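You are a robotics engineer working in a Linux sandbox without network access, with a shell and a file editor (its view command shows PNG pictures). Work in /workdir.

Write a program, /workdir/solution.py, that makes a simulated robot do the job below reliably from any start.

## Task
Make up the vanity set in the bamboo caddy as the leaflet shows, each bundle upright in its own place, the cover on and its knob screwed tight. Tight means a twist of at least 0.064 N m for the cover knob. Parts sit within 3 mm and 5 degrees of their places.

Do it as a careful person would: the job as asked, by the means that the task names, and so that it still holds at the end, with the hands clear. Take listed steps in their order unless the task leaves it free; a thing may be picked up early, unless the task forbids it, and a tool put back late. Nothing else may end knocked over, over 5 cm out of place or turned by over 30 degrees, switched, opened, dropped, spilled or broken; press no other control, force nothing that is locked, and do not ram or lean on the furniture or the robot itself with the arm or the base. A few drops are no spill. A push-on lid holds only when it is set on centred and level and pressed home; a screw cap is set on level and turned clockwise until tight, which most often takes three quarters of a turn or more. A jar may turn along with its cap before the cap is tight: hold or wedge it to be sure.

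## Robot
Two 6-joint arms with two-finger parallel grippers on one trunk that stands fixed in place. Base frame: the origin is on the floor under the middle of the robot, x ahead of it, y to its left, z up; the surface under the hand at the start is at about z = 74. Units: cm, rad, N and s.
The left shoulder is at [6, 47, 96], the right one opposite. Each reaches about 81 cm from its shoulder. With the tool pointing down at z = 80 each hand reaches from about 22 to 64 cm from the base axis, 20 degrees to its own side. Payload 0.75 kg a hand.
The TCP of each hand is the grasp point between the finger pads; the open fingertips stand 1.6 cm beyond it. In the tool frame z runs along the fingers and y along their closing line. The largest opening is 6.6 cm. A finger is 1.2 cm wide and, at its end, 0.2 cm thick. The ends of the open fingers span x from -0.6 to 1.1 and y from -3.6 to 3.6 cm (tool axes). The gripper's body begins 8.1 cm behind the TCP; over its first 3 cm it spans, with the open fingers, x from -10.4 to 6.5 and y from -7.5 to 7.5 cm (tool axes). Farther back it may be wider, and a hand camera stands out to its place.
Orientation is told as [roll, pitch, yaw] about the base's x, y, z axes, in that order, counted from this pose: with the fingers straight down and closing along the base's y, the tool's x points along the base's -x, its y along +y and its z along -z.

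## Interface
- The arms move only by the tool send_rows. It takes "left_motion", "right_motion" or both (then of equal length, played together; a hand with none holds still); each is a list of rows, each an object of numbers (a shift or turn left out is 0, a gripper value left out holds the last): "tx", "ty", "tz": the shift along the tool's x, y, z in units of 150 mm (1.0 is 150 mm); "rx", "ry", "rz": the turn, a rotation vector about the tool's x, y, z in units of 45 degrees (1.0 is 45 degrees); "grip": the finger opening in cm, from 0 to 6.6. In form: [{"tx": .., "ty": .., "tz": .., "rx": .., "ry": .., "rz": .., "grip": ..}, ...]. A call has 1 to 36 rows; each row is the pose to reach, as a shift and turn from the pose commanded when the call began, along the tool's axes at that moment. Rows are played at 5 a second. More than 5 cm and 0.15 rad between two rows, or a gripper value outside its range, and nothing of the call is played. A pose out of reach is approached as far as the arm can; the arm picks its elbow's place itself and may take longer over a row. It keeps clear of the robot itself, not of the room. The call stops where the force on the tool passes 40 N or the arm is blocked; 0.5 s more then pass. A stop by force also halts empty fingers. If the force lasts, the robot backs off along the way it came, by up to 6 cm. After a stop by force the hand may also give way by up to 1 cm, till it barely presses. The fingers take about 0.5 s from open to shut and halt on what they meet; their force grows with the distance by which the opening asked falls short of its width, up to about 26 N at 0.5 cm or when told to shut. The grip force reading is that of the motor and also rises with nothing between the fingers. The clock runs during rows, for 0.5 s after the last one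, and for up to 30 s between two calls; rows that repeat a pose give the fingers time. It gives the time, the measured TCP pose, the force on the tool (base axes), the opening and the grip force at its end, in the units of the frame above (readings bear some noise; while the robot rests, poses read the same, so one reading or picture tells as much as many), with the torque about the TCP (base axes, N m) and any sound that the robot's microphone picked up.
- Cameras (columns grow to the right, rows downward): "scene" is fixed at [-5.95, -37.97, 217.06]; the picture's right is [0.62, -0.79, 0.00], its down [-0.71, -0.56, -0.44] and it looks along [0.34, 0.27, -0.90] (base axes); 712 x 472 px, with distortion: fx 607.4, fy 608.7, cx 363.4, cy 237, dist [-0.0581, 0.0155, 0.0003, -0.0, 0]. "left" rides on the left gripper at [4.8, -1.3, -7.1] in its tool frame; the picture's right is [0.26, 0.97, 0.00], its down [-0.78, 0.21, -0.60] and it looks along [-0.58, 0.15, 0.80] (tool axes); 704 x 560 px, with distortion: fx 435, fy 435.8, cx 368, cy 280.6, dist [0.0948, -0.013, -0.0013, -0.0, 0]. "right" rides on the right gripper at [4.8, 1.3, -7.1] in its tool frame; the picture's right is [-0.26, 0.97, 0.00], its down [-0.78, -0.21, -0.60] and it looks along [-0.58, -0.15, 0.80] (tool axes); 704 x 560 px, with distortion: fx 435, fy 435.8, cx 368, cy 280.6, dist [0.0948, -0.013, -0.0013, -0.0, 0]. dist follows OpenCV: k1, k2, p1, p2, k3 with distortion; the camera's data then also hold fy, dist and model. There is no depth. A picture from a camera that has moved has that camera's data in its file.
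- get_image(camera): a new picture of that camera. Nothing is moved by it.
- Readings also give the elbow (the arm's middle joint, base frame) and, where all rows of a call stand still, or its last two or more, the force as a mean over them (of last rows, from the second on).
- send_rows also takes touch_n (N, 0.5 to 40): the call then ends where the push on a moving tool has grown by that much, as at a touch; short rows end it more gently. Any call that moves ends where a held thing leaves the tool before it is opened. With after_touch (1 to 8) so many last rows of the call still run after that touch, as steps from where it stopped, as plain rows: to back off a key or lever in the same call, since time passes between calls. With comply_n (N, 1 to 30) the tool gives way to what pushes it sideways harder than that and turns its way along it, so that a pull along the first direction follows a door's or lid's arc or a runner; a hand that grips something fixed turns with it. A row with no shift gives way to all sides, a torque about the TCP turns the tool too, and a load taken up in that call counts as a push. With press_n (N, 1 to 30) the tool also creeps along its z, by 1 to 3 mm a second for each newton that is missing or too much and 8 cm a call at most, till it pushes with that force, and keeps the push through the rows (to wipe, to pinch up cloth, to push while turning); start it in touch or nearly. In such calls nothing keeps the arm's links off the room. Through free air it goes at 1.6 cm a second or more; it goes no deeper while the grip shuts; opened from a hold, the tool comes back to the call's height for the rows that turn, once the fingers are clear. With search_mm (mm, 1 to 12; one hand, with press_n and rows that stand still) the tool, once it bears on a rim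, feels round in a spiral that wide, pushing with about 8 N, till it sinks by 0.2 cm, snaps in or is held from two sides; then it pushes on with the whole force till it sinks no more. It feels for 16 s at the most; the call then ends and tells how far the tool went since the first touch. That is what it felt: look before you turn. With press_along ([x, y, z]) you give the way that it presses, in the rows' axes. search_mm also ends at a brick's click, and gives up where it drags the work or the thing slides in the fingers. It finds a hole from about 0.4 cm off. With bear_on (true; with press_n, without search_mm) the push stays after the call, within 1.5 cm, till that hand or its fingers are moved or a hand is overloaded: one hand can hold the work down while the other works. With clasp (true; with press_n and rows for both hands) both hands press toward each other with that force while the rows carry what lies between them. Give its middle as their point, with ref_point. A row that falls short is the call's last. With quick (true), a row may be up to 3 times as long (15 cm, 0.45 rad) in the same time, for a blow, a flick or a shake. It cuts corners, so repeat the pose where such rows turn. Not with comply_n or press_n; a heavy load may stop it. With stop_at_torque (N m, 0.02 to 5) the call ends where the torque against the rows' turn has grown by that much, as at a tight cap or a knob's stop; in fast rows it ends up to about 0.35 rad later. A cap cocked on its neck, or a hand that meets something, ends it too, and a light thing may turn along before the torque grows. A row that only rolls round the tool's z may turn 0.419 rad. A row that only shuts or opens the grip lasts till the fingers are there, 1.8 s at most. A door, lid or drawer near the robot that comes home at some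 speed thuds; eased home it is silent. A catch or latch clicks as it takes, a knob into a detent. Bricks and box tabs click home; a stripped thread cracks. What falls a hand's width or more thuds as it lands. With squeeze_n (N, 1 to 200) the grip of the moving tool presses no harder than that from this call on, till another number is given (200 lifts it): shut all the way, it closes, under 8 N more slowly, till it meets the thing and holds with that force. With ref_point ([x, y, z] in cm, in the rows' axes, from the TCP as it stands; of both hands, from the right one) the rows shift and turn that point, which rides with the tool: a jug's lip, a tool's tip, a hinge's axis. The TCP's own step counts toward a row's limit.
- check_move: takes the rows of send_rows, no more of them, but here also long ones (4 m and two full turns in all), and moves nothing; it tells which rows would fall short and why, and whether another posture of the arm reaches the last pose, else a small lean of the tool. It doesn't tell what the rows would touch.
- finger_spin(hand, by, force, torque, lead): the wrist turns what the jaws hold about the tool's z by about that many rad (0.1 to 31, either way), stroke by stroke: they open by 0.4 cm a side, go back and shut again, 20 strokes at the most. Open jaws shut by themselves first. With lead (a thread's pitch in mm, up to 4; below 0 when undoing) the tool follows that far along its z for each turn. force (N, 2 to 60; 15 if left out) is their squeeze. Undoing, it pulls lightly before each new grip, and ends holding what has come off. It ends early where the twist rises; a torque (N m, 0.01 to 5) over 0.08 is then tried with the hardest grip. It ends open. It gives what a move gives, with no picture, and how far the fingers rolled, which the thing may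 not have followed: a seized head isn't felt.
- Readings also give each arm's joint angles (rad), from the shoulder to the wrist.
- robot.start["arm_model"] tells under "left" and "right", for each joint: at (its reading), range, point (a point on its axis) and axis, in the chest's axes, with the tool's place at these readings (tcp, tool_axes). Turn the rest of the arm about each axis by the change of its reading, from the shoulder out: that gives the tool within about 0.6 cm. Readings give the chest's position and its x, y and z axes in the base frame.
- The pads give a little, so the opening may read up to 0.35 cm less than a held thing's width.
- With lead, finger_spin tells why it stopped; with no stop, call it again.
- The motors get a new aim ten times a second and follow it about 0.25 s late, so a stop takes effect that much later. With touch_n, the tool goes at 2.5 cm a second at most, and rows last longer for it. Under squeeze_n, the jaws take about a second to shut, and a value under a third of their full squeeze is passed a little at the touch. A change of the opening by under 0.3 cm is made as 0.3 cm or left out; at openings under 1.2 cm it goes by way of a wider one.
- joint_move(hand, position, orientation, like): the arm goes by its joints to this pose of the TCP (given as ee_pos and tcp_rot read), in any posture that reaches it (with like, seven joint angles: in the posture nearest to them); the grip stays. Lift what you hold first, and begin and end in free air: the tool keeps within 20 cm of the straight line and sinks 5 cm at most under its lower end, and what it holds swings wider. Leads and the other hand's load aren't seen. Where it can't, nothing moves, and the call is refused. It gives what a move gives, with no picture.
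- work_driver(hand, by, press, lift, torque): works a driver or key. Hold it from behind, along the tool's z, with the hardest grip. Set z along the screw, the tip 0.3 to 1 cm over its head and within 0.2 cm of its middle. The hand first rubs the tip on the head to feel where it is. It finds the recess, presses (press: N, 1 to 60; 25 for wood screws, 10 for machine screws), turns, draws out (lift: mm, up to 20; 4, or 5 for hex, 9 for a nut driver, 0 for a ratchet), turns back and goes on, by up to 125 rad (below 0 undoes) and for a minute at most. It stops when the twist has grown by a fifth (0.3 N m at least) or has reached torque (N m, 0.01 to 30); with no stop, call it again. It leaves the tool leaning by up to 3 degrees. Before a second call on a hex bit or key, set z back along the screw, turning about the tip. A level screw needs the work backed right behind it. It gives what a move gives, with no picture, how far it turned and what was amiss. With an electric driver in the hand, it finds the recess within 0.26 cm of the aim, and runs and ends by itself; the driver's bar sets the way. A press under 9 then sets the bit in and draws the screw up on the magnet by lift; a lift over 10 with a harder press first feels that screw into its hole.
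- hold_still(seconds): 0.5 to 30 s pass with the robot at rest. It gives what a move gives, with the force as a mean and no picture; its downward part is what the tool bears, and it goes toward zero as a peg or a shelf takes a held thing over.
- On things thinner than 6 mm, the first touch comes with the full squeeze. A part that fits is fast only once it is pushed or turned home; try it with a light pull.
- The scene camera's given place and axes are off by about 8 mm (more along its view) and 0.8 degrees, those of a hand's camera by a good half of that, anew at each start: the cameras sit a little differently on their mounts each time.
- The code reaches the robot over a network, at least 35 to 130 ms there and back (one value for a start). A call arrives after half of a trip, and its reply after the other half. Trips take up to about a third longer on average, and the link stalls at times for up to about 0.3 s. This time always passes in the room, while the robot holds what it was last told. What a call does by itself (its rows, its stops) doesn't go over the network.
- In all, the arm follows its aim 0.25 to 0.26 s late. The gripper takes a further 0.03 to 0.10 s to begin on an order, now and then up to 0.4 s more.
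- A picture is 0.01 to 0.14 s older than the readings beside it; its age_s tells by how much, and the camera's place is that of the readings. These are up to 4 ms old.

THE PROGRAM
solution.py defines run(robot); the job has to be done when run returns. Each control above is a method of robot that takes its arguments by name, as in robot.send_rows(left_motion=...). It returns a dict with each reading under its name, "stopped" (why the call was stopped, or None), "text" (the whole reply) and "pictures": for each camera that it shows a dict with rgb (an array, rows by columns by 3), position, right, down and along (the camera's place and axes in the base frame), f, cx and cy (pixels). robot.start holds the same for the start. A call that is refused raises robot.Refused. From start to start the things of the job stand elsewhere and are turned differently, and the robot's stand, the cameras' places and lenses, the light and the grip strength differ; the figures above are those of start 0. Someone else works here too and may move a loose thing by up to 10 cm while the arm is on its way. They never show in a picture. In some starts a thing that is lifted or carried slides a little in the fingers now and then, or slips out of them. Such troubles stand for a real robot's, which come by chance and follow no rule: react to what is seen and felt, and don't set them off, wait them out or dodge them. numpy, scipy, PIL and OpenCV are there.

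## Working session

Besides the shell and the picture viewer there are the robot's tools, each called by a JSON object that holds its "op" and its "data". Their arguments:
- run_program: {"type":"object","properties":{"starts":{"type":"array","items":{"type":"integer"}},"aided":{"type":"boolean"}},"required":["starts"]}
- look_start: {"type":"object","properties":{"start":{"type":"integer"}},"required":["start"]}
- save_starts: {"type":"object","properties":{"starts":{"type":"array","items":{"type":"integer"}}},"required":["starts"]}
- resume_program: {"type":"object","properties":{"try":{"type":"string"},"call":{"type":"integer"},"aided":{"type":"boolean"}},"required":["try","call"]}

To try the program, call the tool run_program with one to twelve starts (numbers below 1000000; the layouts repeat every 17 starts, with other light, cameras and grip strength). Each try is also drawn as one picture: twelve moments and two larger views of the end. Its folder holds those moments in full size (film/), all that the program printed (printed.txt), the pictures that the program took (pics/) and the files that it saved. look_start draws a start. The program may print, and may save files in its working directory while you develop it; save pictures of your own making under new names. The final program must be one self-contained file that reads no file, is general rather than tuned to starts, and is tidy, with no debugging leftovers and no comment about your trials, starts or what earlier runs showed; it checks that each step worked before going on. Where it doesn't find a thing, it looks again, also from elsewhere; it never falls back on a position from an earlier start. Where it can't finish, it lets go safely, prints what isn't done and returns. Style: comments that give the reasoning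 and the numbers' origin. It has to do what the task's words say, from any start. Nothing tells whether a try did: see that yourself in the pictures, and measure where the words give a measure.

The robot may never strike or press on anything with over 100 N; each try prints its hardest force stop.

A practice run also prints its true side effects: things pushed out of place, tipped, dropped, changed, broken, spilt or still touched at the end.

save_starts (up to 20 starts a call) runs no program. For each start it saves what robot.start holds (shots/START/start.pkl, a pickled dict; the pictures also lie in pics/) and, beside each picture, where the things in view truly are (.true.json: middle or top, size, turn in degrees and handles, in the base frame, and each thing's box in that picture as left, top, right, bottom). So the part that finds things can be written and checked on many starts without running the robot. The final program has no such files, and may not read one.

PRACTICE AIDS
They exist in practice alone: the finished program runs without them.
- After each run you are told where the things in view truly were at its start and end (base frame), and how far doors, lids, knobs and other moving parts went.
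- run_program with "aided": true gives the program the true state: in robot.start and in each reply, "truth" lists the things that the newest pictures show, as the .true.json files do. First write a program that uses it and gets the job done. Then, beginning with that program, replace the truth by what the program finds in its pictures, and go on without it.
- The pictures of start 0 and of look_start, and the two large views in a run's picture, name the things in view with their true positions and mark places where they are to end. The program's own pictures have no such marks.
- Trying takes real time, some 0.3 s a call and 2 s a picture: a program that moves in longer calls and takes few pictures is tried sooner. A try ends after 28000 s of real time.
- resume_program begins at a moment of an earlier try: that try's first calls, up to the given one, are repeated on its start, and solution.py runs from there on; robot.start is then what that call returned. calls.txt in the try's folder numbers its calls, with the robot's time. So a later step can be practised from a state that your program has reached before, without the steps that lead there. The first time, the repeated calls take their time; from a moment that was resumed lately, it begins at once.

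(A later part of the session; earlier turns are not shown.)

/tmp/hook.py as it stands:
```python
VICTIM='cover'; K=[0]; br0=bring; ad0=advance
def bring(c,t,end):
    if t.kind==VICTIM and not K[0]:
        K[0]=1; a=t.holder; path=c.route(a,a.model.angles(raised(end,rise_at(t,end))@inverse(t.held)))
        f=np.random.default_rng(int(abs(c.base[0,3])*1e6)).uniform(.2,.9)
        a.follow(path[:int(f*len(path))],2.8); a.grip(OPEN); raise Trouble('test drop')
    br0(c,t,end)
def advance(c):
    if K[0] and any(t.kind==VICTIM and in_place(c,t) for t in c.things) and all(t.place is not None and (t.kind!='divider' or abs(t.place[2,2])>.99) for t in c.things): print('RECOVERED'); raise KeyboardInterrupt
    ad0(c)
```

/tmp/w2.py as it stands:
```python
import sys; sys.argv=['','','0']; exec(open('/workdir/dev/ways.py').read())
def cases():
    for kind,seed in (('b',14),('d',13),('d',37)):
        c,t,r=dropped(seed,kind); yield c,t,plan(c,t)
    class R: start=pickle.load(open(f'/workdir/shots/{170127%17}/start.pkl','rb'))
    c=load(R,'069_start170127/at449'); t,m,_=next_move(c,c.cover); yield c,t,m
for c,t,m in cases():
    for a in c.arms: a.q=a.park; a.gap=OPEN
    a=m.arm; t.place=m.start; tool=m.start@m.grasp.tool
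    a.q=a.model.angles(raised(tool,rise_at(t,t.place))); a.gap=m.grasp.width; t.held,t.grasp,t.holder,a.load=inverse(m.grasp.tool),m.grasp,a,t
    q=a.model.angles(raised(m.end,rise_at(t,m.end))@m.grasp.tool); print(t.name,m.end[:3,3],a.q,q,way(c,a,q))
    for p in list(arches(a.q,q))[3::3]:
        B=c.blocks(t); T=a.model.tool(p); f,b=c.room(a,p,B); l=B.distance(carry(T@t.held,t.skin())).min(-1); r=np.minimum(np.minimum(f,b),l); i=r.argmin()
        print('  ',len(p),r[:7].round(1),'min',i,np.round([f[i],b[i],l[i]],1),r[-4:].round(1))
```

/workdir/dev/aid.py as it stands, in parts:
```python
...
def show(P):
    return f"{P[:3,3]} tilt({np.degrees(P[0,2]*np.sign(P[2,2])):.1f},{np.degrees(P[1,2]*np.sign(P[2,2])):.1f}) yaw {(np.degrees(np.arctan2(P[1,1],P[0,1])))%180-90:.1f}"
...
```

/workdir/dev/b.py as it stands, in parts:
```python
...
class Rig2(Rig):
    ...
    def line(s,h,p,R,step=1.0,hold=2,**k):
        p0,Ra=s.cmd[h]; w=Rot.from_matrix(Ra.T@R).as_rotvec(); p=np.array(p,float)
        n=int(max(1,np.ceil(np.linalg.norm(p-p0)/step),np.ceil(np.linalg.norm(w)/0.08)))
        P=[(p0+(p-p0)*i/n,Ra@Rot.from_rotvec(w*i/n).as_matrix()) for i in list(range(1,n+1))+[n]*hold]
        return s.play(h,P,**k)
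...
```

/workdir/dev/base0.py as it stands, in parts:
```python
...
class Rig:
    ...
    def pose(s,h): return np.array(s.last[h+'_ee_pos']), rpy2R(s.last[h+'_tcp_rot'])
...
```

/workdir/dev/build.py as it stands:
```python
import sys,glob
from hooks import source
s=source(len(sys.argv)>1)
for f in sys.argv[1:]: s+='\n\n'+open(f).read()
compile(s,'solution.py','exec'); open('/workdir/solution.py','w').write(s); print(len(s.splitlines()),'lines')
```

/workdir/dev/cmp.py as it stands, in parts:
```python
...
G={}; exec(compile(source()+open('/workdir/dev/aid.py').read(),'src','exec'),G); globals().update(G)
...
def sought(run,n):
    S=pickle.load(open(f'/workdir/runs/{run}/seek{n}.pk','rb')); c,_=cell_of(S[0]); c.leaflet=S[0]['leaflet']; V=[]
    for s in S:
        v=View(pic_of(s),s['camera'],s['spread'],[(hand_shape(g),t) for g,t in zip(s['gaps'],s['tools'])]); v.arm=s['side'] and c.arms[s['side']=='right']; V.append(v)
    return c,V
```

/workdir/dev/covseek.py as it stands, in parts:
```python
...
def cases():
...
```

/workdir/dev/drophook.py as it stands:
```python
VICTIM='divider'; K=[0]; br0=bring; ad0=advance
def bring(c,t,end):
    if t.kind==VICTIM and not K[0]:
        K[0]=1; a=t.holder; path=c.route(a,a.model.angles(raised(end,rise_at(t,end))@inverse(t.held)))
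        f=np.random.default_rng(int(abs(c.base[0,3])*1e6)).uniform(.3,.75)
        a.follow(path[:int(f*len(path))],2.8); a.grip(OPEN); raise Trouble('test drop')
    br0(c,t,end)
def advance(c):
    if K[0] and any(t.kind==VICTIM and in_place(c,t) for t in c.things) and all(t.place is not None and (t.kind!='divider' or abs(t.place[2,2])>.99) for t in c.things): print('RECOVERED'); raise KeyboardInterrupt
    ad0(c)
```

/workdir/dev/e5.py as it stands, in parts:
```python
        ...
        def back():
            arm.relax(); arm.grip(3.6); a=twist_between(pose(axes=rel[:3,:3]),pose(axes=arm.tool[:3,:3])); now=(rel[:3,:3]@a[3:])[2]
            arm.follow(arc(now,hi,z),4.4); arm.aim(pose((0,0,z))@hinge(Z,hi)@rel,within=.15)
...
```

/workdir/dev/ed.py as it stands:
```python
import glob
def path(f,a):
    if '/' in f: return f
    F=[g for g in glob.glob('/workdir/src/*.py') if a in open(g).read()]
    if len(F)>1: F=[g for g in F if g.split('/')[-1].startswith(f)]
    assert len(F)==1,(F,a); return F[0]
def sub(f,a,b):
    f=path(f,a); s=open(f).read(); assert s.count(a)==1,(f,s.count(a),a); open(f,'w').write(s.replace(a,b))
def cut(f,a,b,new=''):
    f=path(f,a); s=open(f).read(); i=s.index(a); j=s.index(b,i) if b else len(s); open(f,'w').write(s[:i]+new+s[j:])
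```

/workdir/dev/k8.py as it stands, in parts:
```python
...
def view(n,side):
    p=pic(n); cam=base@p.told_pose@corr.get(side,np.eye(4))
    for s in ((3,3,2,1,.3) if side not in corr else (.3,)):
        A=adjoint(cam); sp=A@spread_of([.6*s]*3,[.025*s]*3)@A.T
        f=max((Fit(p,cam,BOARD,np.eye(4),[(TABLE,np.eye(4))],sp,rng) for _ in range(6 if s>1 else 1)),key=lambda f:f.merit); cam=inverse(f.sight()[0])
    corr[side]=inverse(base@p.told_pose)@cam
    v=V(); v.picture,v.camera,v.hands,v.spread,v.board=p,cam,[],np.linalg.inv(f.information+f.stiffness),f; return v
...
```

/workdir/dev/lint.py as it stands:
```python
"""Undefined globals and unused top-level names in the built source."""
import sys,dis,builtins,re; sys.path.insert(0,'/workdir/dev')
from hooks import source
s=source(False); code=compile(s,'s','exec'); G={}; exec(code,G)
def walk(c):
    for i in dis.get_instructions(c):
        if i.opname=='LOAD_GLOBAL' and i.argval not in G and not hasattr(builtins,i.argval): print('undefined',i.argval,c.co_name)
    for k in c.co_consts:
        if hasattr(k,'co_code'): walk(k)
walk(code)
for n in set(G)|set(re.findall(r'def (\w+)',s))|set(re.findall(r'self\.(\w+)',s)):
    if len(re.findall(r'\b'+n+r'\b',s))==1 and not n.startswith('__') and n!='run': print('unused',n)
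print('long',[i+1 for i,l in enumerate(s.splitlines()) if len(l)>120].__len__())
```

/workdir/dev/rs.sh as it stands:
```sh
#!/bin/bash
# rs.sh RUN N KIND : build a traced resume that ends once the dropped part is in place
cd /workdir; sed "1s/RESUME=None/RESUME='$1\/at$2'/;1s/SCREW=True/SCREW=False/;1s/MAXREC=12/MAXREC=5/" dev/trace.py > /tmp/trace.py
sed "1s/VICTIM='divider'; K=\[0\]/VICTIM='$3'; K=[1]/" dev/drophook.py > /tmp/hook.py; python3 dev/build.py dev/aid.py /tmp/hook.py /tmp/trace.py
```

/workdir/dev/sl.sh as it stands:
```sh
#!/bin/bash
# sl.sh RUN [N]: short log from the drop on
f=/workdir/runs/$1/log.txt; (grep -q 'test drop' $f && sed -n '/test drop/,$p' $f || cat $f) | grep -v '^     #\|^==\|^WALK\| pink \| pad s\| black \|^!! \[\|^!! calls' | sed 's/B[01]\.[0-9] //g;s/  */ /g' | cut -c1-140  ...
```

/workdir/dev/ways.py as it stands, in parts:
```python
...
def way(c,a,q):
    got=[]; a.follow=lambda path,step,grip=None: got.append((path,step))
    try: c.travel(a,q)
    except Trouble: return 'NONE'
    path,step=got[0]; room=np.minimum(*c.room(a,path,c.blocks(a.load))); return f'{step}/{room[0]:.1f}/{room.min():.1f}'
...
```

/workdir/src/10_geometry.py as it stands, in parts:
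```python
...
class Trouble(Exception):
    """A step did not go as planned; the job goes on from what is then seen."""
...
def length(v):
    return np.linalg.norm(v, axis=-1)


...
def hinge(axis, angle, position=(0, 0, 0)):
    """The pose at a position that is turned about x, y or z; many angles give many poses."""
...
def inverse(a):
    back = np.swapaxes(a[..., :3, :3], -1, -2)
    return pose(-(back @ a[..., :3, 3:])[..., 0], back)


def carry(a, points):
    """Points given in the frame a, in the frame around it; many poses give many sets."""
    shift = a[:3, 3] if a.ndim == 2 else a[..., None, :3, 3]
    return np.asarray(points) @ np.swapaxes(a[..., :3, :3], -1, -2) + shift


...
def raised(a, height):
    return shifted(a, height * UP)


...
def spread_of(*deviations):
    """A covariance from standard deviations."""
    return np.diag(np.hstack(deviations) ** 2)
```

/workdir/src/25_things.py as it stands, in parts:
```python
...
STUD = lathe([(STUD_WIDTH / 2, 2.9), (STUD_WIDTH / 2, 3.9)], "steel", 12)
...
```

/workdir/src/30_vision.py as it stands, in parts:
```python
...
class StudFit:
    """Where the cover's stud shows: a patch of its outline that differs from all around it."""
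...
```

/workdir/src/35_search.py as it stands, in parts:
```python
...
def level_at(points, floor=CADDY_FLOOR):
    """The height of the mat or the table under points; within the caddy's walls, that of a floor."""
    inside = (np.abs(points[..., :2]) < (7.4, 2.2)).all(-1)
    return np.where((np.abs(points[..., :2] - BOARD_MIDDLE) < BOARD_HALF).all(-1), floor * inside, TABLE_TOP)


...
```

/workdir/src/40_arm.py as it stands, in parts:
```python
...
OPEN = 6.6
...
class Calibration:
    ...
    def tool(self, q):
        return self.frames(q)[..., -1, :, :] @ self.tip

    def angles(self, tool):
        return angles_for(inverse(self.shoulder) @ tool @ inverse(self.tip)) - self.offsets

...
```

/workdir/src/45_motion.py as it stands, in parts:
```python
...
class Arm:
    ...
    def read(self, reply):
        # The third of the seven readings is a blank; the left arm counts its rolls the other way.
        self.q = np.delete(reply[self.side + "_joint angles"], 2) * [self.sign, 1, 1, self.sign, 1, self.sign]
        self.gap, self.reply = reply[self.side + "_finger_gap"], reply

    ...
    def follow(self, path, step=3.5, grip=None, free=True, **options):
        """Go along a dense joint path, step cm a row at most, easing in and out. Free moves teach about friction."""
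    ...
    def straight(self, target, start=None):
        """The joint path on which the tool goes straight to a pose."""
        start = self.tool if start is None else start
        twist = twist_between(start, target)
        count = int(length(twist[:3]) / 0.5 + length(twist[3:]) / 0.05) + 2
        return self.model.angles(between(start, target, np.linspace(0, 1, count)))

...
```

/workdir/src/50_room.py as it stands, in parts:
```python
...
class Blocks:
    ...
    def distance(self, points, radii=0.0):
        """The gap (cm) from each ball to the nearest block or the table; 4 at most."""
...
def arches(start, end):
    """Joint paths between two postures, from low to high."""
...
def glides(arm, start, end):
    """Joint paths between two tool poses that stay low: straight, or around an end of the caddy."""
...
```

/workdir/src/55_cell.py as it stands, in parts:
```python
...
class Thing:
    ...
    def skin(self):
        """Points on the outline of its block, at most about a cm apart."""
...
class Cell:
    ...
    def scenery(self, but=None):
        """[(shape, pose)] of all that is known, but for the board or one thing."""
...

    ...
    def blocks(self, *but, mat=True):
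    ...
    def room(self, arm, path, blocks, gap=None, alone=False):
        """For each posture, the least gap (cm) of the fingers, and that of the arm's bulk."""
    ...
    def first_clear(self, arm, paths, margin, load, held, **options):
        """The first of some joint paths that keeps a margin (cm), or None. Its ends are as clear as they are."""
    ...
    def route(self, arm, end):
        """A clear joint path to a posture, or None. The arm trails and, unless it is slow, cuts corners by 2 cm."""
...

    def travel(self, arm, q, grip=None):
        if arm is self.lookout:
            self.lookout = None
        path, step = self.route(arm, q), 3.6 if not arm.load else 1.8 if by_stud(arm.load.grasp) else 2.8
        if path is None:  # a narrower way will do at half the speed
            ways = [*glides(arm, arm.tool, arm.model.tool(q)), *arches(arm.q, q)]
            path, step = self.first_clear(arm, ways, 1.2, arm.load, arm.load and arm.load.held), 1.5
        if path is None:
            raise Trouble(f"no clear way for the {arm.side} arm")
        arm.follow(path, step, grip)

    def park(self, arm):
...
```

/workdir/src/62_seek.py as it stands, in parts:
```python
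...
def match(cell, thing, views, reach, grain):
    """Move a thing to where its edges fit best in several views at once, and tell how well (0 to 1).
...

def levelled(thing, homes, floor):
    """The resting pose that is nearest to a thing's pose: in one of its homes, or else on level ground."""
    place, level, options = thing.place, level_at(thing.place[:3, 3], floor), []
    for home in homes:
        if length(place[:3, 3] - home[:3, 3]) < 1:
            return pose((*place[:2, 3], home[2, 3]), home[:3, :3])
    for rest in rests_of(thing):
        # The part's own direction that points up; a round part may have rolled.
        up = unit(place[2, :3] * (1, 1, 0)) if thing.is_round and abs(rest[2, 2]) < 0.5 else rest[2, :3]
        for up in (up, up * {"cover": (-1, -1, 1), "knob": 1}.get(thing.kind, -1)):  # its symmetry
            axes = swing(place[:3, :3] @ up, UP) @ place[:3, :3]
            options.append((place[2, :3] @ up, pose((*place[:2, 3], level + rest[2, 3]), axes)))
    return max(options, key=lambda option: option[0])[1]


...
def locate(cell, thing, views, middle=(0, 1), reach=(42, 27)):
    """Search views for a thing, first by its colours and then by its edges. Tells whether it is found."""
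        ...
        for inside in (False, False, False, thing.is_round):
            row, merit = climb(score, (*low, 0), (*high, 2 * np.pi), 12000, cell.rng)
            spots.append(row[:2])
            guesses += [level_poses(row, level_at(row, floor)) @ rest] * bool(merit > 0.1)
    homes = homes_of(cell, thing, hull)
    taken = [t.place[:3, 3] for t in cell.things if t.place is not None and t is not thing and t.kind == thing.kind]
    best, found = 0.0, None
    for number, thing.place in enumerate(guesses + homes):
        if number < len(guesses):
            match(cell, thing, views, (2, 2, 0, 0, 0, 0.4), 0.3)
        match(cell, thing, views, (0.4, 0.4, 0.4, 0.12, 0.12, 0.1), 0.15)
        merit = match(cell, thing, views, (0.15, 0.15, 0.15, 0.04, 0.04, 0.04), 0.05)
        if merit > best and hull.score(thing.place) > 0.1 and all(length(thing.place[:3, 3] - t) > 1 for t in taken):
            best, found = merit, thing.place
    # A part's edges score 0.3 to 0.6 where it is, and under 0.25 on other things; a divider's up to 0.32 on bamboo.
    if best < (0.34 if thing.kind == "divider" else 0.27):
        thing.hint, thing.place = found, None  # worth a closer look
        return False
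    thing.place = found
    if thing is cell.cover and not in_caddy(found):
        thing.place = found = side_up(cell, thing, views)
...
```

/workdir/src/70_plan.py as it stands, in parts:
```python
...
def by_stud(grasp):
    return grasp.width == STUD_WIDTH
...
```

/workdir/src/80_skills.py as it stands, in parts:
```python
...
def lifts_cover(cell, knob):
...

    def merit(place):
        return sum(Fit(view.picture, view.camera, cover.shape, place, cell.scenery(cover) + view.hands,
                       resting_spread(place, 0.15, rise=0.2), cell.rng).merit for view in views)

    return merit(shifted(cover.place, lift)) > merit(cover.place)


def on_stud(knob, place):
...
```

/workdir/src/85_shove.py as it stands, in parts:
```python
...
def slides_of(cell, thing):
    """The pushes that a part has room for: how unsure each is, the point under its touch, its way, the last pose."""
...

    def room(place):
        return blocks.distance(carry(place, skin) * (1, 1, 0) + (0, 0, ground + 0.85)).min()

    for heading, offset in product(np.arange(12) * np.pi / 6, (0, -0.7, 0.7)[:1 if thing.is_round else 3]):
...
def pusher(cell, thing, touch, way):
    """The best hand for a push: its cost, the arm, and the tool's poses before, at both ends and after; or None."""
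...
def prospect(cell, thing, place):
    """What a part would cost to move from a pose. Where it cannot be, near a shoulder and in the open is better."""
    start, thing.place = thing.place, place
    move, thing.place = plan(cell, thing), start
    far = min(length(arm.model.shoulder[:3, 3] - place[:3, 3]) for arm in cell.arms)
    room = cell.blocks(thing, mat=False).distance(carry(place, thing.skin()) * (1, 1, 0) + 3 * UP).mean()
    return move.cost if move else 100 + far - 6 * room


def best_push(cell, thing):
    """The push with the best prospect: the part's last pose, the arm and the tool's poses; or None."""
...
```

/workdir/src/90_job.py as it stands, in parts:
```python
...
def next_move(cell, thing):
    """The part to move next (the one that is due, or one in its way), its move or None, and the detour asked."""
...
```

View /tmp/s.png

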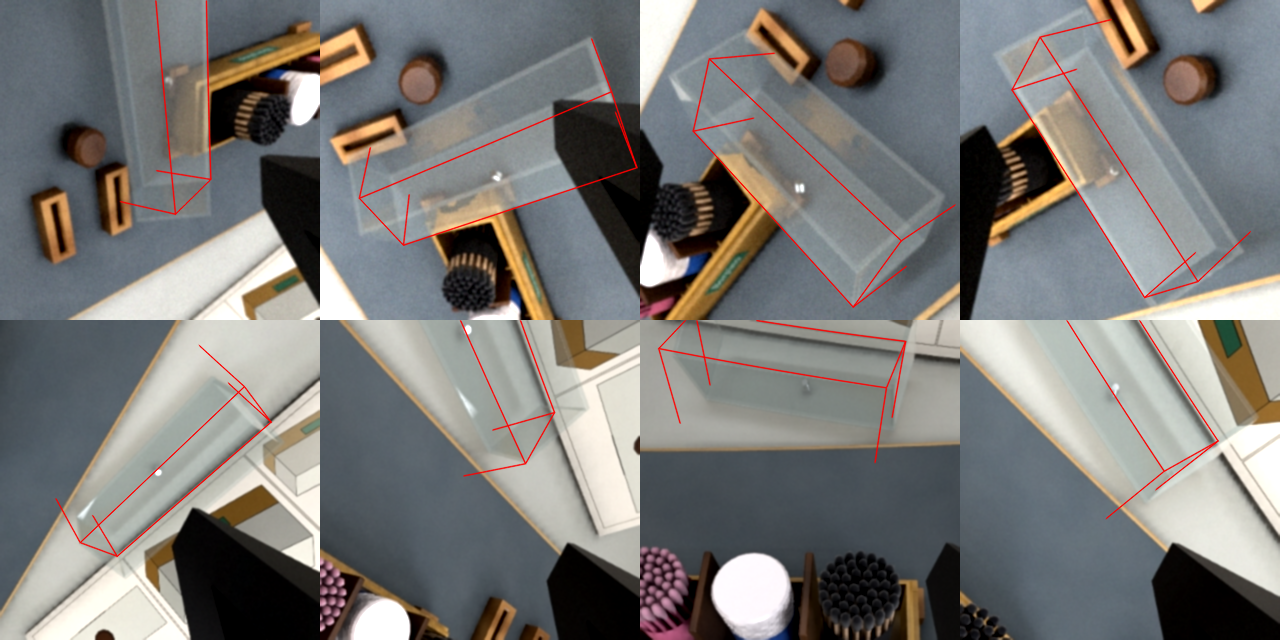

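```bash
cd /workdir; export OMP_NUM_THREADS=1 OPENBLAS_NUM_THREADS=1; grep -n "def skin" -A12 src/*.py | cut -d- -f3-; grep -n "^def level_at" -A9 src/*.py | cut -d- -f3-; cat > /tmp/roll.py <<'E'
import sys; sys.path.insert(0,'/workdir/dev')
from covseek import *
OUT=[]
def stud(cell,cover,views,P,s=.15):
    f=[StudFit(v.picture,v.camera,P,cell.scenery(cover)+v.hands,spread_of([s]*3,[.01]*3)).support for v in views if v.arm]
    return sum(f)/(np.count_nonzero(f)+1)
su=G['side_up']
def side(cell,cover,views):
    P=su(cell,cover,views); s=stud(cell,cover,views,P); OUT[:]=[s,[]]
    if s<.25:
        for roll in np.arange(16)*np.pi/8:
            Q=P@hinge(X,roll); sunk=level_at(Q[:3,3])-carry(Q,np.vstack([cover.skin(),STUD.points]))[:,2].min()
            cover.place=raised(Q,max(sunk,0)+.2)
            match(cell,cover,views,(2,2,0,0,0,.3),.3); match(cell,cover,views,(.4,.4,.4,.2,.2,.1),.15); m=match(cell,cover,views,(.15,.15,.15,.04,.04,.04),.05)
            OUT[1].append((m,stud(cell,cover,views,cover.place),cover.place))
    return P
G['side_up']=side
for run,n,p,tilt,yaw in cases():
    c,V=sought(run,n); t=c.cover; t.place=None; t0=time.time(); r=locate(c,t,V,*([p[:2]+(3,-3),(16,16)] if len(V)<8 else []))
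    if not OUT[1]: print('%.2f'%OUT[0],end=' '); continue
    print('\n',run[-3:],n,tilt,'s%.2f m%.2f'%(OUT[0],t.merit),*['| %.2f %.2f d%.1f t%.0f'%(m,s,length(carry(P,(0,0,.5))-(0,0,.5)-p),np.degrees(np.arccos(P[2,2]))) for m,s,P in sorted(OUT[1],key=lambda o:-o[0]-o[1]/2)[:3]],end='',flush=True)
E
timeout 575 python3 /tmp/roll.py
```

```text
src/55_cell.py:32:    def skin(self):
        """Points on the outline of its block, at most about a cm apart."""
        if self.is_round:
            ring = np.array([(np.cos(a), np.sin(a)) for a in np.arange(12) * np.pi / 6])
        else:
            xs, ys = (np.linspace(-1, 1, int(2 * h) + 2) for h in self.half[:2])
            ring = np.array([(x, y) for x in xs for y in ys if max(abs(x), abs(y)) == 1])
        return np.array([(x, y, z) for x, y in ring for z in np.linspace(-1, 1, 4)]) * self.half


class View:
    """A picture, its camera's pose, and the covariance of that pose's twist in the caddy's frame.

src/35_search.py:88:def level_at(points, floor=CADDY_FLOOR):
    """The height of the mat or the table under points; within the caddy's walls, that of a floor."""
    inside = (np.abs(points[..., :2]) < (7.4, 2.2)).all(-1)
    return np.where((np.abs(points[..., :2] - BOARD_MIDDLE) < BOARD_HALF).all(-1), floor * inside, TABLE_TOP)


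class Cues:
    """A small copy of a view: where it shows a thing's colours instead of the known scenery's."""

    def __init__(self, view, scenery, shape):
0.36 0.40 0.38 0.50 0.38 0.51 0.40 0.32 0.34 0.33 0.31 0.31 0.26 
 100 237 141 s0.05 m0.33 | 0.39 0.27 d0.1 t139 | 0.33 0.25 d3.9 t85 | 0.33 0.25 d0.2 t1460.53 0.48 0.50 0.47 
 127 281 134 s0.18 m0.52 | 0.56 0.28 d0.3 t134 | 0.57 0.18 d0.7 t45 | 0.56 0.18 d0.7 t430.31 
 127 403 134 s0.13 m0.46 | 0.49 0.23 d0.1 t135 | 0.53 0.13 d1.0 t46 | 0.48 0.22 d0.1 t137
 127 427 134 s0.20 m0.36 | 0.49 0.30 d0.4 t135 | 0.47 0.31 d0.4 t139 | 0.52 0.19 d0.8 t440.49 0.48 0.55 0.43 0.44 0.39 0.38 
 134 275 160 s0.11 m0.45 | 0.42 0.33 d1.0 t165 | 0.48 0.20 d2.4 t130 | 0.43 0.27 d1.3 t165
 134 300 160 s0.19 m0.36 | 0.55 0.00 d8.0 t169 | 0.54 0.00 d8.1 t174 | 0.42 0.18 d6.1 t136
 134 315 160 s0.19 m0.41 | 0.42 0.31 d0.2 t158 | 0.43 0.20 d1.5 t157 | 0.35 0.29 d2.3 t120
 134 335 160 s0.08 m0.34 | 0.41 0.32 d0.4 t161 | 0.35 0.34 d1.1 t165 | 0.35 0.21 d2.4 t120
 134 355 160 s0.20 m0.35 | 0.42 0.31 d0.5 t166 | 0.40 0.24 d1.1 t22 | 0.32 0.25 d1.7 t149
 134 383 160 s0.07 m0.35 | 0.41 0.33 d0.6 t159 | 0.26 0.37 d0.9 t150 | 0.36 0.11 d0.8 t23
```

```bash
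cd /workdir; export OMP_NUM_THREADS=1 OPENBLAS_NUM_THREADS=1; grep -n "def lose" -A8 src/55_cell.py | cut -d- -f2-; grep -n "def straight" -A22 src/45_motion.py | cut -d- -f2-; cat dev/hooks.py | cut -c1-200; python3 - <<'E'
import sys; sys.path.insert(0,'dev')
from ed import *
sub('62','''def levelled(thing, homes, floor):''','''def home_in(cell, thing, views, rough=True):
    """Match from coarse to fine, from a guess that is rough or close."""
    if rough:
        match(cell, thing, views, (2, 2, 0, 0, 0, 0.4), 0.3)
    match(cell, thing, views, (0.4, 0.4, 0.4, 0.12, 0.12, 0.1), 0.15)
    return match(cell, thing, views, (0.15, 0.15, 0.15, 0.04, 0.04, 0.04), 0.05)


def levelled(thing, homes, floor):''')
sub('62','''        if number < len(guesses):
            match(cell, thing, views, (2, 2, 0, 0, 0, 0.4), 0.3)
        match(cell, thing, views, (0.4, 0.4, 0.4, 0.12, 0.12, 0.1), 0.15)
        merit = match(cell, thing, views, (0.15, 0.15, 0.15, 0.04, 0.04, 0.04), 0.05)
''','''        merit = home_in(cell, thing, views, number < len(guesses))
''')
sub('62','''    def merit(place):
        fits = [StudFit(view.picture, view.camera, place, cell.scenery(cover) + view.hands,
                        spread_of([0.15] * 3, [0.01] * 3)).support for view in views if view.arm]
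        return sum(fits) / (np.count_nonzero(fits) + 1) + 0.1 * place[2, 2]

    return max(cover.place @ hinge(X, np.arange(4) * np.pi / 2), key=merit)
''','''    def stud(place):
        fits = [StudFit(view.picture, view.camera, place, cell.scenery(cover) + view.hands,
                        spread_of([0.15] * 3, [0.01] * 3)).support for view in views if view.arm]
        return sum(fits) / (np.count_nonzero(fits) + 1)

    best = max(cover.place @ hinge(X, np.arange(4) * np.pi / 2), key=lambda place: stud(place) + 0.1 * place[2, 2])
    if cover.last is None or stud(best) > 0.28:  # where it is, it scores 0.3 to 0.55
        return best
    # After a fall the cover may lean at any angle.
    options = []
    for place in best @ hinge(X, np.arange(24) * np.pi / 12):
        sunk = level_at(place[:3, 3]) - carry(place, np.vstack([cover.skin(), STUD.points]))[:, 2].min()
        cover.place = raised(place, max(sunk, 0) + 0.2)
        options.append((home_in(cell, cover, views) + stud(cover.place) / 2, cover.place))
    return max(options, key=lambda option: option[0])[1]
''')
E
timeout 560 python3 dev/covseek.py 0 1 170100 170127 170134 170129 | sed 's/  */ /g'
```

```text
22:    def lose(self):
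        if self.now() is not None:
            self.last = self.now()
        if self.holder:
            self.holder.load = None
        self.place = self.holder = None

    def block(self):
        return self.now(), self.half, self.is_round
103:    def straight(self, target, start=None):
        """The joint path on which the tool goes straight to a pose."""
        start = self.tool if start is None else start
        twist = twist_between(start, target)
        count = int(length(twist[:3]) / 0.5 + length(twist[3:]) / 0.05) + 2
        return self.model.angles(between(start, target, np.linspace(0, 1, count)))

    def line(self, target, step=1.5, **options):
        path = self.straight(target)
        if not within_range(path, 0.16).all():
            raise Trouble(f"the {self.side} arm does not reach")
        self.follow(path, step, **options)

    def aim(self, target, point=PAD, within=0.1, tries=5):
        """Bring a point of the tool over its place in the target pose, to within so many cm.

        Each move lands about 0.7 mm off at random, so it is made again until one is good.
        """
        for _ in range(tries):
            miss = carry(self.tool, point) - carry(target, point)
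            askew = length(twist_between(self.tool, target)[3:])
            if length(miss[:2]) < within and abs(miss[2]) < 0.17 and askew < 0.02:
                return True
import glob
def source(hooked=True):
    s=''.join(open(f).read() for f in sorted(glob.glob('/workdir/src/*.py')))
    for a,b in [("        self.support, self.count, self.merit = good.mean()","        self.good, self.found = good, edges; self.support, self.count, self.merit = good.mean()"),
                ("        best = max(sightings, key","        self.all_fits = sightings; best = self.last_fit = max(sightings, key"),
                ("\n    thing.place = found\n","\n    thing.place, thing.merit = found, best\n")]*hooked:
        assert s.count(a)==1,a
        s=s.replace(a,b)
    return s
065 170100 114 5 true [ 7.3 16.7 2.3] 141 | d1.8 tilt 143 m0.43 BAD 10s
065 170100 130 5 true [ 7.3 16.7 2.3] 141 | d1.8 tilt 144 m0.40 BAD 9s
065 170100 153 5 true [ 7.3 16.7 2.3] 141 | d1.7 tilt 142 m0.45 BAD 11s
065 170100 168 5 true [ 7.3 16.7 2.3] 141 | d1.7 tilt 144 m0.40 BAD 11s
065 170100 191 5 true [ 7.3 16.7 2.3] 141 | d1.2 tilt 142 m0.40 8s
065 170100 214 5 true [ 7.3 16.7 2.3] 141 | d2.2 tilt 144 m0.47 BAD 9s
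065 170100 237 5 true [ 7.3 16.7 2.3] 141 | d0.6 tilt 25 m0.33 BAD 7s
065 170100 264 5 true [ 8. 20.9 1.5] 90 | d0.7 tilt 90 m0.54 7s
065 170100 293 5 true [ 12.6 -10.6 2.9] 0 | d0.2 tilt 0 m0.63 9s
069 170127 281 5 true [11.8 -2.8 3.3] 134 | d1.0 tilt 44 m0.52 BAD 8s
069 170127 381 5 true [11.8 -2.8 3.3] 134 | d1.2 tilt 140 m0.49 8s
069 170127 403 5 true [11.8 -2.8 3.3] 134 | d1.1 tilt 42 m0.46 BAD 9s
069 170127 427 5 true [11.8 -2.8 3.3] 134 | d0.5 tilt 49 m0.36 BAD 9s
069 170129 281 5 true [ 2.5 24.3 1.5] 90 | d0.8 tilt 88 m0.61 6s
069 170129 313 15 true [ 2.5 24.3 1.5] 90 | d0.8 tilt 91 m0.57 12s
069 170134 275 5 true [ 0. 21.7 1.9] 160 | d2.0 tilt 11 m0.45 BAD 8s
069 170134 300 5 true [ 0. 21.7 1.9] 160 | d4.1 tilt 2 m0.36 BAD 8s
069 170134 315 5 true [ 0. 21.7 1.9] 160 | d1.9 tilt 23 m0.41 BAD 7s
069 170134 335 5 true [ 0. 21.7 1.9] 160 | d1.9 tilt 6 m0.34 BAD 9s
069 170134 355 5 true [ 0. 21.7 1.9] 160 | d1.5 tilt 11 m0.35 BAD 8s
069 170134 383 5 true [ 0. 21.7 1.9] 160 | d0.8 tilt 8 m0.35 BAD 8s
```

```bash
cd /workdir; export OMP_NUM_THREADS=1 OPENBLAS_NUM_THREADS=1; python3 - <<'E'
import sys; sys.path.insert(0,'dev')
from ed import *
sub('62','''    best = max(cover.place @ hinge(X, np.arange(4) * np.pi / 2), key=lambda place: stud(place) + 0.1 * place[2, 2])
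    if cover.last is None or stud(best) > 0.28:  # where it is, it scores 0.3 to 0.55
        return best
''','''    def merit(place):  # the stud scores 0.3 to 0.55 where it is, and upright is likeliest
        return stud(place) + 0.1 * place[2, 2]

    best = max(cover.place @ hinge(X, np.arange(4) * np.pi / 2), key=merit)
    if cover.last is None or merit(best) > 0.34:
        return best
''')
sub('55','''    def travel(self, arm, q, grip=None):
        if arm is self.lookout:
            self.lookout = None
        path, step = self.route(arm, q), 3.6 if not arm.load else 1.8 if by_stud(arm.load.grasp) else 2.8
        if path is None:  # a narrower way will do at half the speed
            ways = [*glides(arm, arm.tool, arm.model.tool(q)), *arches(arm.q, q)]
            path, step = self.first_clear(arm, ways, 1.2, arm.load, arm.load and arm.load.held), 1.5
        if path is None:
            raise Trouble(f"no clear way for the {arm.side} arm")
        arm.follow(path, step, grip)
''','''    def travel(self, arm, q, grip=None, hoisted=False):
        if arm is self.lookout:
            self.lookout = None
        load, above = (arm.load, arm.load and arm.load.held), raised(arm.tool, 6)
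        path, step = self.route(arm, q), 3.6 if not arm.load else 1.8 if by_stud(arm.load.grasp) else 2.8
        if path is None:  # a narrower way will do at half the speed
            ways = [*glides(arm, arm.tool, arm.model.tool(q)), *arches(arm.q, q)]
            path, step = self.first_clear(arm, ways, 1.2, *load), 1.5
        if path is not None:
            return arm.follow(path, step, grip)
        # From beside something tall, the way has to begin straight up.
        if hoisted or above[2, 3] > 18 or self.first_clear(arm, [arm.straight(above)], 0.15, *load) is None:
            raise Trouble(f"no clear way for the {arm.side} arm")
        arm.line(above, 1.0)
        self.travel(arm, q, grip, hoisted=True)
''')
E
sed -i 's/t=c.cover; t.place=None;/t=c.cover; t.place=None; t.last=np.eye(4);/' dev/covseek.py
python3 - <<'E'
s=open('/workdir/dev/ways.py').read()
s=s.replace("a.follow=lambda path,step,grip=None: got.append((path,step))","a.follow=lambda path,step,grip=None: (got.append((path,step)),setattr(a,'q',path[-1]))")
open('/workdir/dev/ways.py','w').write(s)
E
python3 /tmp/w2.py | grep -v '^  '; timeout 500 python3 dev/covseek.py 0 1 170100 170127 170134 170129 | sed 's/  */ /g'
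```

```text
black bundle [5.   0.   4.35] [-0.77  0.58  1.46  0.17  0.99 -0.75] [-0.9   0.67  1.09 -0.08  1.27  0.71] 1.0/2.6/2.6
right divider [21.   5.   3.6] [1.17 1.06 0.78 0.04 0.74 0.01] [0.34 0.63 1.86 1.53 0.9  0.83] 1.0/2.2/2.2
right divider [  0.   -10.     0.47] [-0.83  0.64  1.54  0.06  0.96  2.57] [-1.06  0.83  1.16  0.06  1.15  0.51] 1.0/1.4/1.4
knob [ -6.  -10.    1.3] [ 0.59  0.78  1.38  0.85  0.79 -1.64] [ 1.15  1.02  0.9   0.02  0.51 -0.01] 1.0/0.7/0.7
065 170100 114 5 true [ 7.3 16.7 2.3] 141 | d1.8 tilt 143 m0.43 BAD 16s
065 170100 130 5 true [ 7.3 16.7 2.3] 141 | d1.8 tilt 143 m0.40 BAD 21s
065 170100 153 5 true [ 7.3 16.7 2.3] 141 | d1.7 tilt 142 m0.45 BAD 30s
065 170100 168 5 true [ 7.3 16.7 2.3] 141 | d1.8 tilt 143 m0.40 BAD 21s
065 170100 191 5 true [ 7.3 16.7 2.3] 141 | d1.2 tilt 142 m0.40 17s
065 170100 214 5 true [ 7.3 16.7 2.3] 141 | d2.2 tilt 142 m0.47 BAD 16s
065 170100 237 5 true [ 7.3 16.7 2.3] 141 | d1.2 tilt 159 m0.33 BAD 19s
065 170100 264 5 true [ 8. 20.9 1.5] 90 | d0.7 tilt 90 m0.54 7s
065 170100 293 5 true [ 12.6 -10.6 2.9] 0 | d0.2 tilt 0 m0.63 9s
069 170127 281 5 true [11.8 -2.8 3.3] 134 | d1.2 tilt 135 m0.52 18s
069 170127 381 5 true [11.8 -2.8 3.3] 134 | d1.1 tilt 134 m0.49 18s
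069 170127 403 5 true [11.8 -2.8 3.3] 134 | d0.8 tilt 134 m0.46 19s
069 170127 427 5 true [11.8 -2.8 3.3] 134 | d1.2 tilt 136 m0.36 19s
069 170129 281 5 true [ 2.5 24.3 1.5] 90 | d0.8 tilt 88 m0.61 7s
069 170129 313 15 true [ 2.5 24.3 1.5] 90 | d0.8 tilt 91 m0.57 12s
069 170134 275 5 true [ 0. 21.7 1.9] 160 | d1.0 tilt 159 m0.45 14s
069 170134 300 5 true [ 0. 21.7 1.9] 160 | d7.6 tilt 159 m0.36 BAD 16s
069 170134 315 5 true [ 0. 21.7 1.9] 160 | d1.0 tilt 159 m0.41 16s
069 170134 335 5 true [ 0. 21.7 1.9] 160 | d1.0 tilt 159 m0.34 17s
069 170134 355 5 true [ 0. 21.7 1.9] 160 | d1.0 tilt 159 m0.35 18s
069 170134 383 5 true [ 0. 21.7 1.9] 160 | d1.0 tilt 159 m0.35 16s
```

```bash
cd /workdir; for s in 27 34; do sed -n '/test drop/,$p' runs/069_start1701$s/log.txt | grep '^== ' | head -3 | tr '\n' ' '; echo; done; python3 dev/lint.py; dev/rs.sh 069_start170127 271 cover
```

```text
== recover  #271 t559 == advance  #271 t559 == seek cover #271 t559 
== recover  #263 t493 == advance  #265 t498 == seek cover #265 t498 
long 0
2800 lines
```

{"op": "resume_program", "data": {"try": "069_start170127", "call": 271, "aided": true}}

```text
start 170127: the program ran to its end; ended at 1097 s after 203 calls; force stops 0; side effects: vanity knob is still touched; picture: runs/070_start170127/film.png
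truly, at the start (base frame, cm): divider middle [52.2, -3.2, 78.5], turned -84.0 degrees; divider middle [52.8, -9.2, 78.5], turned -84.0 degrees; pink swab bundle middle [24.5, 19.5, 75.8], turned -86.0 degrees; blue banded pad stack middle [53.3, 45.7, 75.9], turned -172.0 degrees; black swab bundle middle [37.2, 6.6, 78.6], turned 40.0 degrees; clear cover middle [60.4, -15.2, 78.1], turned 180.0 degrees; cover knob middle [46.9, -6.5, 76.2], turned -137.0 degrees; bamboo caddy middle [45.7, 11.2, 76.9], turned -84.0 degrees; vanity set kitting board middle [46.7, 11.3, 75.2], turned -84.0 degrees; vanity set leaflet middle [79.2, 22.8, 87.3], turned -74.0 degrees
truly, at the end (base frame, cm): divider middle [45.4, 13.7, 78.8], turned -84.0 degrees; divider middle [46.0, 8.7, 78.8], turned -84.0 degrees; pink swab bundle middle [45.2, 16.2, 79.2], turned 128.0 degrees; blue banded pad stack middle [45.6, 11.2, 78.9], turned 154.0 degrees; black swab bundle middle [46.2, 6.2, 79.2], turned -98.0 degrees; clear cover middle [44.1, -0.8, 78.7], turned -168.0 degrees; cover knob middle [47.3, -6.2, 78.8], turned -134.0 degrees; bamboo caddy middle [45.7, 11.2, 76.9], turned -84.0 degrees; vanity set kitting board middle [46.7, 11.3, 75.2], turned -84.0 degrees; vanity set leaflet middle [79.2, 22.8, 87.3], turned -74.0 degrees
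no arm can take the cover as it lies
no clear way for the right arm
no clear way for the right arm
no clear way for the right arm
no clear way for the right arm
no clear way for the right arm
ABORT
['pin -0,0/128', 'blu -0,-1/154', 'bla 0,-0/-98']
calls 473 robot 1096s real 858s cpu 117 {'send_rows': 630, 'get_image': 60}
```

```bash
cd /workdir; export OMP_NUM_THREADS=1 OPENBLAS_NUM_THREADS=1; dev/sl.sh 070_start170127 9; grep '^== take\|^== put' runs/070_start170127/log.txt | head -3; grep -B1 -m1 '^== put knob' runs/070_start170127/log.txt | head -1; ls runs/070_start170127 | grep ck | head -8 | tr '\n' ' '
```

```text
 -> 0.44 [12.23 -2.85 4.33] tilt(40.5,3.1) yaw -83.7
 -> cover NONE
!! no arm can take the cover as it lies
 -> 0.50 [12.21 -2.83 4.4 ] tilt(40.4,3.3) yaw -83.3
 -> knob right 4.6 w2.75 38u 38u stop [ -6. -10. 1.3] tilt(0.0,0.0) yaw -45.0
v017 #349 knob ok0 T156/0.85 d0.04/0 [17.68 -0.62 1.29] tilt(-0.0,0.1) yaw 1.5 | true [17.73 -0.66 1.3 ] tilt 0 yaw -53
v018 #351 knob ok0 T156/0.81 d0.01/0 [17.68 -0.61 1.28] tilt(-0.0,0.2) yaw 1.8 | true [17.73 -0.66 1.3 ] tilt 0 yaw -53
!! no clear way for the right arm
 -> 0.49 [17.65 -0.53 1.3 ] tilt(-0.0,-0.0) yaw -74.6
== take black bundle #287 t614
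== put black bundle #300 t638
== take knob #346 t749
     #356 r n9 q2 1.37 lag[-2 23 -8 -5 -1  3] F[ 3.  2. -2.] M0.01 gap 2.69 [17.57 -0.57  4.23] tilt(-0.6,0.4) yaw 1.7 
at271.ck at281.ck at287.ck at324.ck at330.ck at340.ck at346.ck at359.ck 
```

```bash
cd /workdir; export OMP_NUM_THREADS=1 OPENBLAS_NUM_THREADS=1; python3 - <<'E'
import sys; sys.path.insert(0,'dev')
from ed import *
sub('55','''        load, above = (arm.load, arm.load and arm.load.held), raised(arm.tool, 6)
''','''        load = arm.load, arm.load and arm.load.held
''')
sub('55','''        # From beside something tall, the way has to begin straight up.
        if hoisted or above[2, 3] > 18 or self.first_clear(arm, [arm.straight(above)], 0.15, *load) is None:
            raise Trouble(f"no clear way for the {arm.side} arm")
        arm.line(above, 1.0)
        self.travel(arm, q, grip, hoisted=True)
''','''        # From beside something tall, the hand first has to go straight up or back.
        for out in (raised(arm.tool, 6), arm.tool @ pose((0, 0, -6))) if arm.tool[2, 3] < 12 and not drawn_out else ():
            if self.first_clear(arm, [arm.straight(out)], 0.15, *load) is not None:
                arm.line(out, 1.0)
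                return self.travel(arm, q, grip, drawn_out=True)
        raise Trouble(f"no clear way for the {arm.side} arm")
''')
sub('55','grip=None, hoisted=False','grip=None, drawn_out=False')
E
cat > /tmp/w3.py <<'E'
import sys; sys.argv=['','','0']; exec(open('/workdir/dev/ways.py').read())
class R: start=pickle.load(open(f'/workdir/shots/{170127%17}/start.pkl','rb'))
c=load(R,'070_start170127/at346'); t,m,_=next_move(c,c.cover)
for a in c.arms: a.q=a.park; a.gap=OPEN
a=m.arm; t.place=m.start; tool=m.start@m.grasp.tool
a.q=a.model.angles(raised(tool,3)); a.gap=m.grasp.width; t.held,t.grasp,t.holder,a.load=inverse(m.grasp.tool),m.grasp,a,t
q=a.model.angles(raised(m.end,3)@m.grasp.tool); print(c.room(a,a.q[None],c.blocks(t)),way(c,a,q))
t.holder=a.load=None; t.place=m.end; a.q=a.park
for k in range(3):
    t,m,_=next_move(c,c.cover); print(t.name,m and m.cost)
    if m: break
    p=best_push(c,t); print(p and (show(p[0]),p[1].side))
    if not p: break
    t.place=p[0]
E
python3 /tmp/w3.py
```

```text
(array([0.59]), array([4.])) 1.0/0.6/0.6
cover None
('[ 4.9  -8.08  4.4 ] tilt(40.4,3.3) yaw -83.3', 'right')
cover None
('[  0.03 -11.58   4.4 ] tilt(40.4,3.3) yaw -83.3', 'right')
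cover None
None
```

```bash
cd /workdir; export OMP_NUM_THREADS=1 OPENBLAS_NUM_THREADS=1; python3 - <<'E'
import sys; sys.path.insert(0,'dev')
from ed import *
sub('85','''    def room(place):
        return blocks.distance(carry(place, skin) * (1, 1, 0) + (0, 0, ground + 0.85)).min()
''','''    def room(place):  # to all but the ground
        return blocks.distance(np.maximum(carry(place, skin), (-np.inf, -np.inf, ground + 0.85))).min()
''')
sub('85','''    start, thing.place = thing.place, place
''','''    start, thing.place = thing.place, place
    thing.place = levelled(thing, [], 0)  # pushed off what it leans on, it lies down
''')
E
python3 /tmp/w3.py; dev/rs.sh 070_start170127 346 cover
```

```text
(array([0.59]), array([4.])) 1.0/0.6/0.6
cover None
('[11.27 -3.34  4.4 ] tilt(39.6,-8.8) yaw 79.5', 'right')
cover None
('[11.87 -0.4   4.4 ] tilt(39.6,-8.8) yaw 79.5', 'left')
cover None
('[12.47  2.54  4.4 ] tilt(39.6,-8.8) yaw 79.5', 'left')
2802 lines
```

```bash
cd /workdir; export OMP_NUM_THREADS=1 OPENBLAS_NUM_THREADS=1; cat > /tmp/w4.py <<'E'
import sys; sys.argv=['','','0']; exec(open('/workdir/dev/ways.py').read())
class R: start=pickle.load(open(f'/workdir/shots/{170134%17}/start.pkl','rb'))
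c0,V=sought('069_start170134',315); t=c0.cover; t.place=None; t.last=np.eye(4); locate(c0,t,V,(0,20),(16,16))
c=load(R,'069_start170134/at275'); c.cover.place=c.cover.last=t.place; print(show(t.place))
for a in c.arms: a.q=a.park; a.gap=OPEN
for k in range(4):
    t,m,_=next_move(c,c.cover); print(t.name,m and m.cost)
    if m: break
    p=best_push(c,t); print(p and (show(p[0]),p[1].side))
    if not p: break
    t.place=p[0]
class R: start=pickle.load(open(f'/workdir/shots/{170127%17}/start.pkl','rb'))
c=load(R,'070_start170127/at346'); c.knob.place=pose((-6,-10,1.3)); t=c.cover
for a in c.arms: a.q=a.park; a.gap=OPEN
for d,touch,w,end in slides_of(c,t):
    p=pusher(c,t,touch,w); print(w[:2].round(0),end[:2,3].round(0),p and round(p[0],1),round(prospect(c,t,end)),end=' | ')
E
timeout 560 python3 /tmp/w4.py | sed 's/  */ /g'
```

```text
[-0.27 21.45 2.85] tilt(-5.7,-19.9) yaw -15.8
cover 16.935900501537233
[-0. 3.] [12. 0.] 0.0 17 | [-1. 6.] [12. 3.] 0.2 18 | [-1. 9.] [11. 6.] 0.2 17 | [-1. 12.] [11. 9.] 0.3 16 | [-2. 2.] [12. -1.] 0.2 16 | [-2. -2.] [11. -3.] 0.0 15 | [-1. -3.] [12. -4.] None 15 | [ 2. -2.] [14. -5.] None 17 | [ 2. -2.] [12. -5.] None 16 | [ 4. -5.] [12. -7.] None 15 | [ 5. -7.] [12. -8.] None 15 | [3. 0.] [14. -2.] 0.2 20 | [6. 1.] [15. -1.] 0.2 16 | [2. 2.] [13. -1.] 0.0 19 | [1. 3.] [12. -1.] 0.0 19 | [2. 5.] [12. 1.] 0.0 146 | [4. 8.] [11. 3.] 0.0 15 | 
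```

{"op": "resume_program", "data": {"try": "070_start170127", "call": 346, "aided": true}}

```text
start 170127: the program ran to its end; ended at 1784 s after 307 calls; force stops 0; side effects: none; picture: runs/071_start170127/film.png
truly, at the start (base frame, cm): divider middle [52.2, -3.2, 78.5], turned -84.0 degrees; divider middle [52.8, -9.2, 78.5], turned -84.0 degrees; pink swab bundle middle [24.5, 19.5, 75.8], turned -86.0 degrees; blue banded pad stack middle [53.3, 45.7, 75.9], turned -172.0 degrees; black swab bundle middle [37.2, 6.6, 78.6], turned 40.0 degrees; clear cover middle [60.4, -15.2, 78.1], turned 180.0 degrees; cover knob middle [46.9, -6.5, 76.2], turned -137.0 degrees; bamboo caddy middle [45.7, 11.2, 76.9], turned -84.0 degrees; vanity set kitting board middle [46.7, 11.3, 75.2], turned -84.0 degrees; vanity set leaflet middle [79.2, 22.8, 87.3], turned -74.0 degrees
truly, at the end (base frame, cm): divider middle [45.4, 13.7, 78.8], turned -84.0 degrees; divider middle [46.0, 8.8, 78.8], turned -84.0 degrees; pink swab bundle middle [45.2, 16.2, 79.2], turned 128.0 degrees; blue banded pad stack middle [45.6, 11.3, 78.9], turned 154.0 degrees; black swab bundle middle [46.2, 6.2, 79.2], turned -98.0 degrees; clear cover middle [45.8, 11.2, 81.5], turned -84.0 degrees; cover knob middle [35.3, 16.2, 76.2], turned 177.0 degrees; bamboo caddy middle [45.7, 11.3, 76.9], turned -84.0 degrees; vanity set kitting board middle [46.7, 11.3, 75.2], turned -84.0 degrees; vanity set leaflet middle [79.2, 22.8, 87.3], turned -74.0 degrees
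no arm can take the cover as it lies
no arm can take the cover as it lies
no arm can take the cover as it lies
the fingers missed the cover
RECOVERED
ABORT
['pin 1,0/128', 'blu -0,-1/154', 'bla 1,-0/-98']
calls 652 robot 1784s real 1770s cpu 501 {'send_rows': 1086, 'get_image': 120}
```

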